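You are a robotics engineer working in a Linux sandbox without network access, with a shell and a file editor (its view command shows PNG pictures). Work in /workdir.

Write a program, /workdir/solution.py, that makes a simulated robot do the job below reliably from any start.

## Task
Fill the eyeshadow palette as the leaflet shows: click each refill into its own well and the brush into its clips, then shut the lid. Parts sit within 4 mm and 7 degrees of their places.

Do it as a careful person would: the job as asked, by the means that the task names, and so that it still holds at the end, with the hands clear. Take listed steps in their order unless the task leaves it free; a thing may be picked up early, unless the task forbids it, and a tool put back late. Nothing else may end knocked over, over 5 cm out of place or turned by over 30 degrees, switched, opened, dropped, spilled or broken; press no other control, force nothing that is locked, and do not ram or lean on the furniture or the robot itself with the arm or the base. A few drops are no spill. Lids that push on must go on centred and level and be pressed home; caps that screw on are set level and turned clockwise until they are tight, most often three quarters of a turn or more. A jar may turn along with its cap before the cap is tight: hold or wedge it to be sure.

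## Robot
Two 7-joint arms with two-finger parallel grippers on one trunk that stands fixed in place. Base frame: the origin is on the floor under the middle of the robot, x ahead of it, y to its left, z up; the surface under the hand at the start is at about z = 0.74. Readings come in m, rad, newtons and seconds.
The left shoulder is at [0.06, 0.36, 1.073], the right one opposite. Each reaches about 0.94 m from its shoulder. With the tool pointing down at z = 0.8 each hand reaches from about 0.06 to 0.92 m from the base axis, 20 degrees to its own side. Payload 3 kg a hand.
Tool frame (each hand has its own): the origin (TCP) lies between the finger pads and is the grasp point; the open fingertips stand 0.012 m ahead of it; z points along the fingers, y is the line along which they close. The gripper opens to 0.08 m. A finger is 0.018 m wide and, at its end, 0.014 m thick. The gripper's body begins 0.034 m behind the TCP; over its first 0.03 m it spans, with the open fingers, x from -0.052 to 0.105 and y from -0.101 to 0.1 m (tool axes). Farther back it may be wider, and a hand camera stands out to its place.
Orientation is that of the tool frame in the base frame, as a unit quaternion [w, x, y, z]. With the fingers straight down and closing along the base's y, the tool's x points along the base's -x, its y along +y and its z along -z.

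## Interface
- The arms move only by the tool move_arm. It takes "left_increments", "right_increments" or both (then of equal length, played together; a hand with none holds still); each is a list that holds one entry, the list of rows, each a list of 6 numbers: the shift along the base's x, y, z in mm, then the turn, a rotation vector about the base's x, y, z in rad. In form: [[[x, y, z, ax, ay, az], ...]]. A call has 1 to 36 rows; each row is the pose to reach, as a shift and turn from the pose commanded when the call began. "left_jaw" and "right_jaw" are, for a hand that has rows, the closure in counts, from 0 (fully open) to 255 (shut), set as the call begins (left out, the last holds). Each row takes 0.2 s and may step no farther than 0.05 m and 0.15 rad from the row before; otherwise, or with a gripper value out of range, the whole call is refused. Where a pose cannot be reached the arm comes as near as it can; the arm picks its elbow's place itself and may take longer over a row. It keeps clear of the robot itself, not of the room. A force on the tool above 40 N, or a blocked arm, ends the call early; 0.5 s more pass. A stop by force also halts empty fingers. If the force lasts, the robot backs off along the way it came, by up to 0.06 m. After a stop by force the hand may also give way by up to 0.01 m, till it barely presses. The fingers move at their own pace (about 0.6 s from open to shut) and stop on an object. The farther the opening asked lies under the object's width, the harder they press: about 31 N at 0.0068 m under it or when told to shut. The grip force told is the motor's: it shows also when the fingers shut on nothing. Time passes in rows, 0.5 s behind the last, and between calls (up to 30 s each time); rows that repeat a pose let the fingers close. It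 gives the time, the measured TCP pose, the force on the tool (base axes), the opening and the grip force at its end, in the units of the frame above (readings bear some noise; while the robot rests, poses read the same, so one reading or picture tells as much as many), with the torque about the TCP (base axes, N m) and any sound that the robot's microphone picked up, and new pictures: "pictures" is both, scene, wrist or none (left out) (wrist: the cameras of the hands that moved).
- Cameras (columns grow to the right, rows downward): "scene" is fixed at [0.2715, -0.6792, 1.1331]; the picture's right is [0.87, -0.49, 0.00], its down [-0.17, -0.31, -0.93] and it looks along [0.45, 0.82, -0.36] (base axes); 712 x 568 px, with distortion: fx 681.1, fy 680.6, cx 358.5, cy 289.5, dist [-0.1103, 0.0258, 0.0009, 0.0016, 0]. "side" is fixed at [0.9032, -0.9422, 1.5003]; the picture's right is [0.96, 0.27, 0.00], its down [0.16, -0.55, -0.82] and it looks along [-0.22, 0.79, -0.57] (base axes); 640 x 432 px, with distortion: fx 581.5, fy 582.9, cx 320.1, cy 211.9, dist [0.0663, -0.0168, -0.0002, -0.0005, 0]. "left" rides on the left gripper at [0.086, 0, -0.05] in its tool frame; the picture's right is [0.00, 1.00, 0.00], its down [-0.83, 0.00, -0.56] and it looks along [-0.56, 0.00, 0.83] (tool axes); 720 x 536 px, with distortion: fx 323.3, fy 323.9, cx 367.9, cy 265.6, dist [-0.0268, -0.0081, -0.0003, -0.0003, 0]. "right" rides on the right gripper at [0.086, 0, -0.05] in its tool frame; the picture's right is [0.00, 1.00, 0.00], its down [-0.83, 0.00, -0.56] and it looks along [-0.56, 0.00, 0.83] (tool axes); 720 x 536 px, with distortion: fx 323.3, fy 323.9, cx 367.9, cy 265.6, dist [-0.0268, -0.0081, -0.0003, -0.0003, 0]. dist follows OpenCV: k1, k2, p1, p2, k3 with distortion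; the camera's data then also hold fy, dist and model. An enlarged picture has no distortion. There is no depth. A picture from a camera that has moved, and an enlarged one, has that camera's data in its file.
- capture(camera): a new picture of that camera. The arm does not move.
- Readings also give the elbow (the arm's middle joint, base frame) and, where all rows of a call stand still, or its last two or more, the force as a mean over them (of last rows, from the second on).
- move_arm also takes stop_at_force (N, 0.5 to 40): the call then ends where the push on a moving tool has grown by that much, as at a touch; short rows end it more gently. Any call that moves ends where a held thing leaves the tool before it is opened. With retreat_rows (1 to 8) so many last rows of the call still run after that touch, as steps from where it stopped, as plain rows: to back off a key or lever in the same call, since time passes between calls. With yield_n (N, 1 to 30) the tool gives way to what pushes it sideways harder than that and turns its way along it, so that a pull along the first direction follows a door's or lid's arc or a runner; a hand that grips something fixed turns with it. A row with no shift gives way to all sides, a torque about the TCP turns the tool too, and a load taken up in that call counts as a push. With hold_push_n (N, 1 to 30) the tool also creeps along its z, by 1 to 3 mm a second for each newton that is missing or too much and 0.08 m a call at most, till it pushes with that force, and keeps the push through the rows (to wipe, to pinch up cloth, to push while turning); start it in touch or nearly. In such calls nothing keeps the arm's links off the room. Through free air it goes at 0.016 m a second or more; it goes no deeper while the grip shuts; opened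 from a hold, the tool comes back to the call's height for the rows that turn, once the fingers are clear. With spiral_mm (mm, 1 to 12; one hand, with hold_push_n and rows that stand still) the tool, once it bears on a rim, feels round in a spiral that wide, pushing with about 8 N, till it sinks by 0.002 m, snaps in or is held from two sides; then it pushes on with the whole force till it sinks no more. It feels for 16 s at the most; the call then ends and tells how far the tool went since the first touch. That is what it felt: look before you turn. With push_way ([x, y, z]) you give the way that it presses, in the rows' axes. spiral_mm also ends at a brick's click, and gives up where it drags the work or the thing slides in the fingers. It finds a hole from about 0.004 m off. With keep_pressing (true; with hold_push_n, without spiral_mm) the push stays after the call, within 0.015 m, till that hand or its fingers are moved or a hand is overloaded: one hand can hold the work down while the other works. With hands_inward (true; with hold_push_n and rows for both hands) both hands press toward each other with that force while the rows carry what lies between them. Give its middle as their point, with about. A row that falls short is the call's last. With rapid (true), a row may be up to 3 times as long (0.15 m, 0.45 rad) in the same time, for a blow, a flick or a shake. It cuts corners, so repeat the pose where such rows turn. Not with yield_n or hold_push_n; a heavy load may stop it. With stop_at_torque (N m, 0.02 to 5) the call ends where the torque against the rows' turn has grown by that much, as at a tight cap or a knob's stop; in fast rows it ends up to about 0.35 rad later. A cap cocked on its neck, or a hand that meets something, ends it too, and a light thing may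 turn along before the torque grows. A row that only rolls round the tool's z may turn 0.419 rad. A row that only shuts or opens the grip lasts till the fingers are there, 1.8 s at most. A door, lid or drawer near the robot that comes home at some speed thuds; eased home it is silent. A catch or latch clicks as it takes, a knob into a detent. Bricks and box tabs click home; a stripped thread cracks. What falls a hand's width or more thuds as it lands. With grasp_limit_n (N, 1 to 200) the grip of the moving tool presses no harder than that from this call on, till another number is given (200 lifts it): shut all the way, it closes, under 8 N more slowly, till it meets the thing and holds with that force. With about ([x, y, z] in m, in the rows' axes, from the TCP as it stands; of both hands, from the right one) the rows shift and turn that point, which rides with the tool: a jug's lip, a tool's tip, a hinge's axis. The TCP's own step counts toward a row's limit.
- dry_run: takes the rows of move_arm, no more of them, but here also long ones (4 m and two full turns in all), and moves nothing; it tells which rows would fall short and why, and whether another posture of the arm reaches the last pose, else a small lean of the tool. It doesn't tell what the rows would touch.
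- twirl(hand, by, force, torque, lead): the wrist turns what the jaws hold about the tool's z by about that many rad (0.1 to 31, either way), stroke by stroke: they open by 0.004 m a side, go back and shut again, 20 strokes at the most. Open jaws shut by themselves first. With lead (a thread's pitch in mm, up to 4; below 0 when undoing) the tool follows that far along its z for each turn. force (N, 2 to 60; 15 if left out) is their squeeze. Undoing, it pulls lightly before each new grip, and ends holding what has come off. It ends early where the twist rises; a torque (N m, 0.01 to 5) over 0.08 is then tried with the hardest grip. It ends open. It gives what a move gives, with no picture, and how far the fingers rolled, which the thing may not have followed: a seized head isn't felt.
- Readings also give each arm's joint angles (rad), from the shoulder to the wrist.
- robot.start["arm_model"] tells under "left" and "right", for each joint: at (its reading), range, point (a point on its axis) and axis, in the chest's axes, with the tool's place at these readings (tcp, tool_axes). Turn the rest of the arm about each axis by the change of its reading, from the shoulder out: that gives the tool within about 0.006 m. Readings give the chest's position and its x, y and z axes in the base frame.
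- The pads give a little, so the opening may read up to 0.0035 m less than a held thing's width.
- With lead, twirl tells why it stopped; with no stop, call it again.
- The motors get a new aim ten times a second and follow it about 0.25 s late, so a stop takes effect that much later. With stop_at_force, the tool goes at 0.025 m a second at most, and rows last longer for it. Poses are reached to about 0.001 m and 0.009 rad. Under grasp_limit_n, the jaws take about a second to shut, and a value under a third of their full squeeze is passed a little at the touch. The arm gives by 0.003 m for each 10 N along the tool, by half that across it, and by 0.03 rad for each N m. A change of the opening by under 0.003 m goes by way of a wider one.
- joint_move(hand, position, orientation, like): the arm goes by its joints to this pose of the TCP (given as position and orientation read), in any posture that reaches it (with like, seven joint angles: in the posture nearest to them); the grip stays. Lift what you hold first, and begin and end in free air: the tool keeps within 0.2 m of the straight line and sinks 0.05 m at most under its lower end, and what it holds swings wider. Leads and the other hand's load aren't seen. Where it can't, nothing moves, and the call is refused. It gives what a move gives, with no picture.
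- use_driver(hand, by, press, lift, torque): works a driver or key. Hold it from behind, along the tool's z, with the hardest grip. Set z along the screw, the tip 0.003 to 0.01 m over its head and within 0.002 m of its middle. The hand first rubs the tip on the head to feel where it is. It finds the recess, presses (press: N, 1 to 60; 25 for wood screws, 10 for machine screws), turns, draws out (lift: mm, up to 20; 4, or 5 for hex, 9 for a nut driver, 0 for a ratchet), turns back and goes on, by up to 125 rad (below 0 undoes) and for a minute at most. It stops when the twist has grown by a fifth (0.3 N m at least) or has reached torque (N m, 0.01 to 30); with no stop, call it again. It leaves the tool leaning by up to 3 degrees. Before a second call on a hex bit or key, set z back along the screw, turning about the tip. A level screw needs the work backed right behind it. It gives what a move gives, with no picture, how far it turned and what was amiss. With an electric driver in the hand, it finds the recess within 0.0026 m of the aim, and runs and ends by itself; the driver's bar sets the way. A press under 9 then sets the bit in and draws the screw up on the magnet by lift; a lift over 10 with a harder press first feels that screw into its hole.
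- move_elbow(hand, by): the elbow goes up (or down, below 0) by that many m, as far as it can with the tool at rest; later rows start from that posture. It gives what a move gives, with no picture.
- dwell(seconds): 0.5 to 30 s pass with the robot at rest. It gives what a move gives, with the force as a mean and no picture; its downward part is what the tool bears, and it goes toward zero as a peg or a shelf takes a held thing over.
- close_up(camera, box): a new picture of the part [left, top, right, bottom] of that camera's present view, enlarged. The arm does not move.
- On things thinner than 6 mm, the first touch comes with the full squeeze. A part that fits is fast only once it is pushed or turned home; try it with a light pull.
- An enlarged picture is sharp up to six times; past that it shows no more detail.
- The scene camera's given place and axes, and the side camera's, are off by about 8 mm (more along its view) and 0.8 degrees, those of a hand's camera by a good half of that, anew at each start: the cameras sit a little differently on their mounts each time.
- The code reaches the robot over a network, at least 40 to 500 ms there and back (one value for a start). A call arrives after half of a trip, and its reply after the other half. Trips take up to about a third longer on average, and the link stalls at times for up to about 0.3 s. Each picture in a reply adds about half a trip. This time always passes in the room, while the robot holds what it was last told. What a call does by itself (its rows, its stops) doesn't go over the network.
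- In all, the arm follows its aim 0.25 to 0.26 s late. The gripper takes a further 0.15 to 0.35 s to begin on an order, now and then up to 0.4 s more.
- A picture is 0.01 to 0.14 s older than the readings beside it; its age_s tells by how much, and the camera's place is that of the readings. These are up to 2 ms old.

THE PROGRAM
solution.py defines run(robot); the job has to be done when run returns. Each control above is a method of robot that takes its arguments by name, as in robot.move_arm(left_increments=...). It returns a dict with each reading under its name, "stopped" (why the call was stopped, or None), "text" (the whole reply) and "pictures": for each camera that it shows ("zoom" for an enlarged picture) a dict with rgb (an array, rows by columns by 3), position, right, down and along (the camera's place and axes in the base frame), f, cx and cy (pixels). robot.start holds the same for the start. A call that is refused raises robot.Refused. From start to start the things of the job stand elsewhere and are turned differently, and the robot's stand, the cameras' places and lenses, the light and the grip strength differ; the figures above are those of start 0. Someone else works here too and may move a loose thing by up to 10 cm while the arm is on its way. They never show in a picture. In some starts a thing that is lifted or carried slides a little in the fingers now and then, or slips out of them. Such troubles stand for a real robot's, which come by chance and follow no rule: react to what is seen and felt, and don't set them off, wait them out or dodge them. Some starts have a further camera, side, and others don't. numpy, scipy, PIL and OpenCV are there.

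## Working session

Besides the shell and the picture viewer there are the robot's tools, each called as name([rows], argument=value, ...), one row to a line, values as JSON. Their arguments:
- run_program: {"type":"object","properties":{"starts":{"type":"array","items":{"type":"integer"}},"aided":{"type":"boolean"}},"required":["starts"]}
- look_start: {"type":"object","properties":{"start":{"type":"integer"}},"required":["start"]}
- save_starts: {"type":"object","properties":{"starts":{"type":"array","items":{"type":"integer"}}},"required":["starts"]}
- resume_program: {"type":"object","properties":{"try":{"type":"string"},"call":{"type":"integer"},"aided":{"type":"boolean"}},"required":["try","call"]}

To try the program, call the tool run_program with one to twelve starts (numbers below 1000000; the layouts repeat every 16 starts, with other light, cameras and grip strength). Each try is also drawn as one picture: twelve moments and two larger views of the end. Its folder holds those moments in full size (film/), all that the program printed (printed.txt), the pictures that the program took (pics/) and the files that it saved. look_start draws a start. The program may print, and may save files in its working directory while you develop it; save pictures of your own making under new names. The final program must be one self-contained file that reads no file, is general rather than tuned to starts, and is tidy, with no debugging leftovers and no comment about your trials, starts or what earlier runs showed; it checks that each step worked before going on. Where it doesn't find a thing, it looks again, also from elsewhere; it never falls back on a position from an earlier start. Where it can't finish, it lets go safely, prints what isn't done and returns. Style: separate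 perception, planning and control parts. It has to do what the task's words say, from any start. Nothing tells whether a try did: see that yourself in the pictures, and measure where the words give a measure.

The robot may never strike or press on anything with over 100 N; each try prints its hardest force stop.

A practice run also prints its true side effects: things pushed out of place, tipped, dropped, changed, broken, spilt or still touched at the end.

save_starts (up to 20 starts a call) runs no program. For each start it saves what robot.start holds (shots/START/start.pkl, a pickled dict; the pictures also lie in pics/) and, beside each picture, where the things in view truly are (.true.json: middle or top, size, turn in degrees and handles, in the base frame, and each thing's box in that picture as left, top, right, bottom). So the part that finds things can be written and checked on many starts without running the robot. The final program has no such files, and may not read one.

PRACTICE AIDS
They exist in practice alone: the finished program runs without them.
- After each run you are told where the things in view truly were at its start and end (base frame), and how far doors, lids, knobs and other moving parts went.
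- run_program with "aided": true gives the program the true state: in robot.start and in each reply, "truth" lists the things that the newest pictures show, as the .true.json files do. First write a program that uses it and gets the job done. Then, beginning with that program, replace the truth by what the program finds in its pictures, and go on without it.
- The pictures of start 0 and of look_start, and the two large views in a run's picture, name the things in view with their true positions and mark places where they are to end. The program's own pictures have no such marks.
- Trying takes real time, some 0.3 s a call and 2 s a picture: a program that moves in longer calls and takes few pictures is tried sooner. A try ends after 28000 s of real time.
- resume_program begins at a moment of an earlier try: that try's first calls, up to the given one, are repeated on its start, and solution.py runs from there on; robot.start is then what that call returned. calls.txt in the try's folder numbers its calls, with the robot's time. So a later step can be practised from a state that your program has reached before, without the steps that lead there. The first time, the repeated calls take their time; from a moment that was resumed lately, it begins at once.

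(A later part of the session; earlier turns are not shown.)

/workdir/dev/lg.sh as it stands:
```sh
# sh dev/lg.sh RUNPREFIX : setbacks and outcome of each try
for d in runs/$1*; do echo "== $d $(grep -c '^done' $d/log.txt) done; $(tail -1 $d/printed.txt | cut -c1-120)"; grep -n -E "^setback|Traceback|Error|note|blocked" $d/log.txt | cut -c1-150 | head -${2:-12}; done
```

```bash
cd /workdir; ls; ls runs | tail -20; wc -l src/*.py; sh dev/lg.sh 017
```

```text
build.py
dev
mk.sh
pics
runs
shots
solution.py
src
start0
011_start21
012_start21
013_start21
014_start17
014_start21
014_start22
015_start21
015_start22
015_start24
015_start25
016_start17
016_start21
016_start25
016_start26
017_start18
017_start19
017_start20
017_start29
017_start30
017_start31
  199 src/0_geometry.py
  589 src/1_perception.py
  578 src/2_planning.py
  133 src/3_control.py
  472 src/4_job.py
 1971 total
== runs/017_start18 9 done; the palette is filled and shut
77:setback: the case is no longer where it was
83:setback: the case is no longer where it was
== runs/017_start19 7 done; not done: putting in the brush, shutting the lid
18:setback: the purple is not seen between the fingers
83:setback: the orange lies otherwise than expected
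100:setback: the robot refused move_arm: row 1 steps farther than a row can; nothing moved
104:setback: no free path for the left hand
109:setback: the fingers met something on the way to the brush
131:setback: the brush was not found
133:setback: the brush was not found
135:setback: the brush was not found
137:setback: the brush was not found
139:setback: the brush was not found
141:setback: the brush was not found
== runs/017_start20 9 done; the palette is filled and shut
43:setback: the brown is no longer where it was
46:setback: the brown is no longer where it was
57:setback: the orange is no longer where it was
60:setback: the orange is no longer where it was
== runs/017_start29 9 done; the palette is filled and shut
32:setback: the cream is not seen between the fingers
57:setback: the brown is no longer where it was
59:setback: the brown was not found
72:setback: the case is no longer where it was
86:setback: the brush is not seen between the fingers
== runs/017_start30 9 done; the palette is filled and shut
57:setback: the left arm was stopped: stopped in row 12 (left hand): the held thing left the tool; the commanded pose is now the measured one
== runs/017_start31 7 done; not done: putting in the brush, shutting the lid
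84:setback: the brush did not snap in
86:setback: no hand can get a look
88:setback: the brush was not found
89:setback: no hand can get a look
91:setback: the brush was not found
93:setback: no hand can get a look
95:setback: the brush was not found
96:setback: no hand can get a look
99:setback: the brush was not found
100:setback: no hand can get a look
102:setback: the brush was not found
103:setback: no hand can get a look
```

```bash
cd /workdir; cat src/4_job.py
```

```text
# ======================================================================================
# The job.
# ======================================================================================

PARKED = {"left": np.array([0.36, 0.42, 1.05, 0, 0, 0]), "right": np.array([0.36, -0.42, 1.05, 0, 0, 0])}
SURVEYS = [{"left": [(0.55, 0.27, 1.12, 0, 0.2, 0), (0.66, 0.33, 1.08, 0, -0.05, 0)],
            "right": [(0.55, -0.17, 1.12, 0, 0.2, 0), (0.66, -0.22, 1.08, 0, -0.05, 0)]},
           {"left": [(0.66, 0.42, 1.06, 0.15, 0.1, -0.8), (0.62, 0.1, 1.06, 0, 0.35, -0.3)],
            "right": [(0.66, -0.35, 1.06, -0.15, 0.1, 0.8), (0.68, -0.05, 1.06, 0, 0.1, 0.2)]}]
ATTEMPTS = 12


class Job:
    def __init__(self, robot):
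        self.link = Link(robot)
        self.arms = {hand: Arm(self.link, hand) for hand in HANDS}
        self.world = World()
        self.busy = None            # the hand that works; the other one is parked
        self.held = None            # the name of the part in the busy hand, and its grip
        self.calibrated = False
        self.unsure = set()         # things that may not be where the world has them
        self.picks = {name: [] for name in PARTS}       # the picks that were tried
        self.means = {name: [] for name in PARTS}       # and the means of getting at each part
        self.presses = 0            # the presses in vain since the last pick

    @property
    def arm(self):
        return self.arms[self.busy]

    def stances(self):
        return {hand: arm.stance for hand, arm in self.arms.items()}

    # ---- getting about ---------------------------------------------------------------

    def park(self, hand):
        self.busy = hand
        if effort(self.arm.stance, PARKED[hand]) > 0.02:
            self.travel(PARKED[hand], WIDEST)
        if self.arm.swivel > 0.3:
            self.arm.untwist()

    def use(self, hand):
        """Makes a hand the busy one, after parking the other."""
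        self.park(HANDS[1 - HANDS.index(hand)])
        if self.arms[hand].swivel > 0.45:
            self.park(hand)
        self.busy = hand

    def travel(self, goal, opening=None):
        """Takes the busy hand to a stance by a free path, and its fingers to an opening."""
        name, grip = self.held or (None, None)
        held = Box(grip, part_box(name).half) if name else None
        obstacles = self.world.obstacles(name)
        if opening is not None and slack(self.busy, self.arm.stance, opening, obstacles)[0][0] < 0:
            self.arm.move(backed(self.arm.stance, 0.02), SLOW)
        path = plan_path(self.busy, self.arm.stance, goal, max(self.arm.opening, opening or 0), obstacles, held)
        if path is None:
            raise Setback(f"no free path for the {self.busy} hand")
        for stance in path:
            self.arm.move(stance, CARRYING if name else FAST, opening)
            if name and not self.arm.holds(name):
                raise Setback(f"the {name} slipped out of the fingers")
        if opening is not None and abs(self.arm.opening - opening) > 2 * MM:
            self.arm.set_fingers(opening)

    def descend(self, stance):
        """The last stretch to a stance; tells whether nothing was felt in the way."""
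        self.arm.move(backed(stance, BACK_OFF / 2), SLOW)
        return self.arm.move(stance, CREEPING * 1.5, stop_at_force=7)

    def back_off(self):
        self.arm.move(backed(self.arm.stance), SLOW)

    # ---- finding things --------------------------------------------------------------

    def survey(self, round_):
        """Whole views of the table from both hands; from other places in every other round."""
        views = []
        for hand in sorted(HANDS, key=lambda hand: hand != self.busy):
            self.use(hand)
            for stance in SURVEYS[round_ % len(SURVEYS)][hand]:
                self.travel(np.array(stance), WIDEST)
                views.append(self.arm.look())
        return views

    def find_case(self, views):
        world = self.world
        for spot in spot_case(self.overview_of(views)):
            self.use("left" if spot[1, 3] > 0 else "right")
            self.travel(viewing_stance(self.busy, origin(spot), 0.34, 0, -0.1), WIDEST)
            case, agreeing = orient_case(self.arm.look_at(origin(spot), 0.11), spot, world.seated, world.case)
            if agreeing > 0.6:
                return case
        raise Setback("the case was not found")

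    def calibrate_cameras(self):
        cases = []
        for hand in sorted(HANDS, key=lambda hand: hand != self.busy):
            self.use(hand)
            views = []
            for stance in plan_calibration(self.world, hand):
                self.travel(stance, WIDEST)
                views.append(self.arm.look_at(origin(self.world.case), 0.1))
            case, agreeing = calibrate(views, self.world.case) if len(views) > 2 else (None, 0)
            if agreeing <= 0.6:
                raise Setback(f"the {hand} camera could not be calibrated on the case")
            cases.append(case)
        self.world.case = frame((origin(cases[0]) + origin(cases[1])) / 2, cases[1][:3, :3])
        self.world.table = self.world.case[2, 3] - CASE_HEIGHT

    def overview_of(self, views):
        leaflet = [] if self.world.leaflet is None else leaflet_boxes(self.world.leaflet)
        return Overview(views, self.world.table, grown(leaflet, 6 * MM))

    def explore(self, round_):
        """Finds the leaflet, the case, the boards and the parts, or those of them that have moved."""
        world = self.world
        self.unsure.add(CASE)
        views = self.survey(round_)
        if not self.calibrated:
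            self.find_surroundings(views)
        world.case = self.find_case(views)
        if not self.calibrated:
            self.calibrate_cameras()
            self.find_surroundings(views)
            self.calibrated = True
        overview = self.overview_of(views)
        world.boards = find_boards(overview)
        self.unsure.discard(CASE)
        spots = {name: self.spots_of(overview, name) for name in PARTS if name not in world.seated}
        for name in sorted(spots, key=lambda name: sum(spot[1, 3] for spot in spots[name][:1]), reverse=self.busy == "left"):
            known = [world.loose[name]] if name in world.loose else []
            if name in self.unsure or not any(length(origin(a) - origin(b)) < 0.015 for a in known for b in spots[name]):
                self.examine(name, spots[name] + known, thorough=round_ > 0)

    def find_surroundings(self, views):
        overview = Overview(views, self.world.table)
        self.world.wall, self.world.leaflet = find_wall(overview), find_leaflet(overview)
        if self.world.leaflet is None:
            raise Setback("the leaflet was not found")

    @staticmethod
    def spots_of(overview, name):
        return spot_brush(overview) if name == BRUSH else spot_refill(overview, name)

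    def close_view(self, point, radius, other_eye=None):
        hand, stance = plan_look(self.world, point, self.stances(), self.busy, other_eye)
        if hand is None:
            raise Setback("no hand can get a look")
        self.use(hand)
        self.travel(stance, WIDEST)
        return self.arm.look_at(point, radius)

    def pose_near(self, name, spot, thorough):
        """The pose of a part that lies near a spot, from close views; None if it isn't seen."""
        view = self.close_view(origin(spot), 0.075 if name == BRUSH else 0.045)
        if name == BRUSH:
            guess = brush_guess(view, spot)
            return fit_brush([view, self.close_view(origin(guess), 0.065, origin(view.pose))], guess)
        pose = fit_refill(view, name, spot, self.world.low_things(name))
        if pose is None and thorough:
            view = self.close_view(origin(spot), 0.045, origin(view.pose))
            return fit_refill(view, name, spot, self.world.low_things(name))
        return pose

    def examine(self, name, spots, thorough=True):
        """Looks at the spots in turn until the part is found; tells whether it was."""
        self.world.loose.pop(name, None)
        for spot in spots:
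            pose = self.pose_near(name, spot, thorough)
            if pose is not None and 2 * MM < pose[2, 3] - self.world.table < 45 * MM:
                self.world.loose[name] = pose
                self.unsure.discard(name)
                return True
        return False

    def locate(self, name, round_):
        """Makes sure where a part lies: where it was last, or else anywhere on the table."""
        if name in self.unsure and name in self.world.loose:
            self.examine(name, [self.world.loose[name]])
        if name not in self.world.loose or CASE in self.unsure:
            self.explore(round_)
        if name not in self.world.loose:
            raise Setback(f"the {name} was not found")

    def check_case(self, round_):
        view = self.close_view(origin(self.world.case), 0.1)
        case, agreeing = fit_case([view], self.world.case, self.world.seated, rough=True)
        if agreeing > 0.5:
            self.world.case = case
        else:
            self.explore(round_)

    def measure(self, name, near, radius=0.04):
        """The pose of a part close to the fingers, and the view that shows it."""
        view = self.arm.look_at(origin(near), max(radius, 0.055) if name == BRUSH else radius)
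        if name == BRUSH:
            return fit_brush([view], near), view
        return fit_refill(view, name, near, self.world.low_things(name)), view

    # ---- moving a part ---------------------------------------------------------------

    def pick(self, name, option):
        """Takes a part up, after one more look at it from just above."""
        self.picks[name].append(option)
        self.presses = 0
        self.use(option.hand)
        self.travel(backed(option.stance), option.opening)
        self.unsure.add(name)
        pose, _ = self.measure(name, self.world.loose[name])
        if pose is None:
            del self.world.loose[name]
            raise Setback(f"the {name} is no longer where it was")
        self.world.loose[name] = pose
        shallower = [(shift(z=lift * MM) @ pose, lift) for lift in (0, 0.5, 1, 1.5)]
        final = pick_options(self.world, name, self.busy, shallower, [(option.grip, 0)], near=option.stance, keep_yaw=True)[0]
        if not np.isfinite(final.cost) or effort(final.stance, option.stance) > 0.02:
            raise Setback(f"the {name} lies otherwise than expected")
        if abs(final.opening - option.opening) > 2 * MM:
            self.arm.set_fingers(final.opening)
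        if not self.descend(final.stance) and effort(self.arm.stance, final.stance) > 2 * MM:
            raise Setback(f"the fingers met something on the way to the {name}")
        self.held = name, option.grip
        self.link.sounds.clear()
        self.arm.set_fingers(0)
        self.back_off()
        if not self.arm.holds(name):
            raise Setback(f"the fingers missed the {name}")

    def let_go(self, opening):
        name, grip = self.held
        self.world.loose[name] = self.arm.tool @ grip
        self.arm.set_fingers(max(opening, self.arm.opening + 5 * MM))
        self.held = None
        self.back_off()

    def lay_down(self, attitudes):
        name, grip = self.held
        option = rest_options(self.world, name, self.busy, [grip], attitudes, self.arm.stance)[0]
        if not np.isfinite(option.cost):
            raise Setback(f"there is no place for the {name}")
        self.travel(backed(option.stance))
        self.descend(option.stance)
        self.let_go(option.opening)

    def shove(self, name, shove):
        self.use(shove.hand)
        self.travel(backed(shove.stance), 0)
        self.unsure.add(name)
        self.descend(shove.stance)
        if shove.from_above:
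            self.arm.press(-UP, 0.008, 2)
            self.arm.drag(np.r_[shove.way, 0, 0, 0])
        else:
            self.arm.move(shove.stance + np.r_[shove.way, 0, 0, 0], CREEPING * 2, stop_at_force=7)
        self.world.loose[name] = shift(*(self.arm.stance - shove.stance)[:2]) @ self.world.loose[name]
        self.back_off()

    def aim_at_seat(self, name, near):
        """Measures the held part and the case in one picture; gives the way to let go, from there."""
        world = self.world
        pose, view = self.measure(name, self.arm.tool @ self.held[1], 0.055)
        if pose is None or abs((inverse(self.arm.tool) @ pose)[1, 3]) > 3 * MM:
            raise Setback(f"the {name} is not seen between the fingers")
        self.held = name, inverse(self.arm.tool) @ pose
        case, agreeing = fit_case([view], world.case, world.seated, [Box(pose, part_box(name).half + MM)])
        if agreeing < 0.5:
            self.unsure.add(CASE)
            raise Setback("the case is no longer where it was")
        world.case = case
        option = seat_options(world, name, self.busy, [self.held[1]], np.arange(0, 5, 0.5), near=near, keep_yaw=True)[0]
        if not np.isfinite(option.cost) or effort(option.stance, near) > 0.06:
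            raise Setback(f"the {name} sits too badly in the fingers")
        return option

    def set_in(self, name):
        """Carries the held part to its seat, lines it up by sight and lets it go."""
        option = seat_options(self.world, name, self.busy, [self.held[1]], near=self.arm.stance)[0]
        self.travel(option.stance + np.r_[0, 0, 0.02, 0, 0, 0])
        option = self.aim_at_seat(name, option.stance)
        self.arm.move(option.stance + np.r_[0, 0, 0.008, 0, 0, 0], SLOW)
        for look in range(6):
            self.arm.move(option.stance, CREEPING)
            option = self.aim_at_seat(name, option.stance)
            miss = inverse(tools_at(option.stance)[0] @ option.grip) @ self.arm.tool @ option.grip
            beside = length(miss[:2, 3] * [0.3 if name == BRUSH else 1, 1])
            if beside < 0.7 * MM and abs(yaw_of(miss)) < DEG and miss[2, 3] < (1 + 0.5 * look) * MM:
                break
        self.let_go(option.opening)
        pose, _ = self.measure(name, self.world.seat(name))
        if pose is None:
            raise Setback(f"the {name} is not seen in its seat")
        self.world.loose[name] = pose
        self.unsure.discard(name)

    def lies_at_seat(self, name):
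        beside, above, turned = offset_from_seat(self.world, name)
        return beside < (3 if name == BRUSH else 8) * MM and above < 8 * MM and turned < 15 * DEG

    def click_home(self, name):
        """Presses a part that lies at its seat until it snaps; one that is caught on the rim is slid in first."""
        hand, stance = plan_press(self.world, name, self.stances(), self.busy)
        if hand is None:
            raise Setback(f"no hand can press the {name}")
        self.use(hand)
        self.travel(backed(stance, 0.015), 0)
        self.unsure.add(name)
        self.presses += 1
        self.arm.move(stance, SLOW)
        if name != BRUSH and offset_from_seat(self.world, name)[1] > 3 * MM:
            self.arm.press(-UP, 0.008, 2)
            self.arm.drag(slide_to_seat(self.world, name))
        for force in (4, 8):
            self.arm.press(-UP, 0.014, force)
            if self.link.heard("snap", "click"):
                break
        self.back_off()
        if not self.link.heard("snap", "click"):
            raise Setback(f"the {name} did not snap in")
        self.link.sounds.clear()
        del self.world.loose[name]
        self.world.seated.append(name)
        self.presses = 0

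    def fetch(self, name, attempt):
        """Takes a part to its seat, or else nearer to that: out of a corner, or to where a better grip is had."""
        means, plan = choose_means(self.world, name, self.busy, self.picks[name], self.means[name])
        if plan is None:
            raise Setback(f"no hand can get at the {name}")
        self.means[name].append(means)
        if means == "shove":
            self.shove(name, plan)
            return
        self.swing_lid(attempt, LID_RAISED if means == "raise the lid" else LID_OPEN)
        self.pick(name, plan.pick)
        if plan.attitudes is None:
            self.set_in(name)
        else:
            self.lay_down(plan.attitudes)

    def fill(self, name, attempt):
        """One try at getting a part from where it lies into its seat."""
        self.locate(name, attempt)
        if not self.lies_at_seat(name) or self.presses >= 3:
            self.fetch(name, attempt)
        if name not in self.unsure and self.lies_at_seat(name):
            self.click_home(name)

    # ---- the lid ---------------------------------------------------------------------

    def begin_stroke(self, strokes, attempt, opening):
        """Takes a hand to the first stance of a stroke, another one at each attempt; gives the rest."""
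        if not strokes:
            raise Setback("no hand can get at the lid")
        stroke = strokes[attempt % len(strokes)]
        self.use(stroke.hand)
        self.travel(stroke.entry, opening)
        if not self.arm.move(stroke.stances[0], CREEPING * 1.5, stop_at_force=7):
            self.arm.move(stroke.entry, SLOW)
            raise Setback("the fingers met something on the way to the lid")
        return stroke

    def sweep(self, stances):
        for stretch in np.array_split(stances, len(stances) // 16 + 1):
            if self.arm.play(tools_at(stretch), stop_at_force=12):
                raise Setback("the lid does not give way")

    def swing_lid(self, attempt, angle):
        """Open fingers go along with the lid until it is wide open; to raise it they come back pinching it."""
        if list(self.world.lid_angles) == [angle]:
            return
        stroke = self.begin_stroke(plan_swings(self.world), attempt, WALL_OPENING)
        self.world.lid_angles = np.linspace(LID_RAISED, LID_OPEN, 4)
        try:
            self.sweep(stroke.stances[1:])
            if angle == LID_RAISED:
                self.arm.set_fingers(0, grasp_limit_n=GENTLE_GRIP)
                if self.arm.opening < 0.8 * MM:
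                    raise Setback("the fingers missed the lid")
            self.sweep(stroke.stances[-2::-1])
        finally:
            self.arm.set_fingers(WALL_OPENING, grasp_limit_n=FULL_GRIP)
            self.arm.move(stroke.entry, SLOW)
        self.world.lid_angles = [angle]

    def shut_lid(self, attempt):
        """Pushes the lid down from behind until it clicks; a lid too near the leaflet is raised first."""
        if attempt % 3 == 0:
            self.check_case(attempt // 3)
        pushes = plan_pushes(self.world, LID_OPEN)
        if not pushes or pushes[0].cost > 0.4 and attempt % 2 == 0:
            self.swing_lid(attempt // 2, LID_RAISED)
            pushes = plan_pushes(self.world, LID_RAISED)
        stroke = self.begin_stroke(pushes, attempt // 2, 0)
        self.world.lid_angles = np.linspace(0, LID_OPEN, 10)
        self.link.sounds.clear()
        self.sweep(stroke.stances[1:-1])
        for force in (5, 10):
            self.arm.press(-UP, 0.014, force)
            if self.link.heard("snap", "click"):
                break
        down = abs(self.arm.stance[2] - stroke.stances[-1][2]) < 2.5 * MM
        self.back_off()
        if not (down and self.link.heard("snap", "click")):
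            raise Setback("the lid did not click shut")
        self.world.lid_angles = [0]

    # ---- the whole -------------------------------------------------------------------

    def recover(self):
        """After a setback the hand comes clear; what it still holds is laid down, or set down where it is."""
        if self.held and not self.arm.holds(self.held[0]):
            self.world.loose[self.held[0]] = self.arm.tool @ self.held[1]
            self.world.loose[self.held[0]][2, 3] = self.world.table + 0.01
            self.held = None
        if self.busy and self.arm.stance[2] < self.world.table + 0.045:
            self.back_off()
        if self.held:
            try:
                self.lay_down(FROM_SIDE + FROM_BACK)
            except Setback:
                self.set_down()

    def set_down(self):
        if self.held:
            self.arm.move(np.r_[self.arm.stance[:2], self.world.table, self.arm.stance[3:]], SLOW, stop_at_force=3)
            self.let_go(0)

    def persist(self, step, done):
        """Repeats a step, with the number of the attempt, until it is done."""
        troubled = False
        for attempt in range(ATTEMPTS):
            try:
                if troubled:
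                    self.recover()
                troubled = False
                step(attempt)
            except Setback as setback:
                print(f"setback: {setback}")
                troubled = True
            if done():
                return True
        return False

    def do(self):
        """Does the steps in their order; gives those that are not done."""
        world = self.world
        steps = [("finding the things", self.explore, lambda: self.calibrated)]
        steps += [(f"putting in the {name}", partial(self.fill, name), partial(world.seated.__contains__, name))
                  for name in PARTS]
        steps += [("shutting the lid", self.shut_lid, lambda: max(world.lid_angles) == 0)]
        for index, (title, step, done) in enumerate(steps):
            if not self.persist(step, done):
                return [title for title, _, _ in steps[index:]]
            print(f"done: {title}")
        return []

    def finish(self):
        self.recover()
        self.park(self.busy)


def run(robot):
    job = Job(robot)
    left_over = job.do()
    try:
        job.finish()
    except Setback as setback:
        print(f"setback: {setback}")
    print("not done: " + ", ".join(left_over) if left_over else "the palette is filled and shut")
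```

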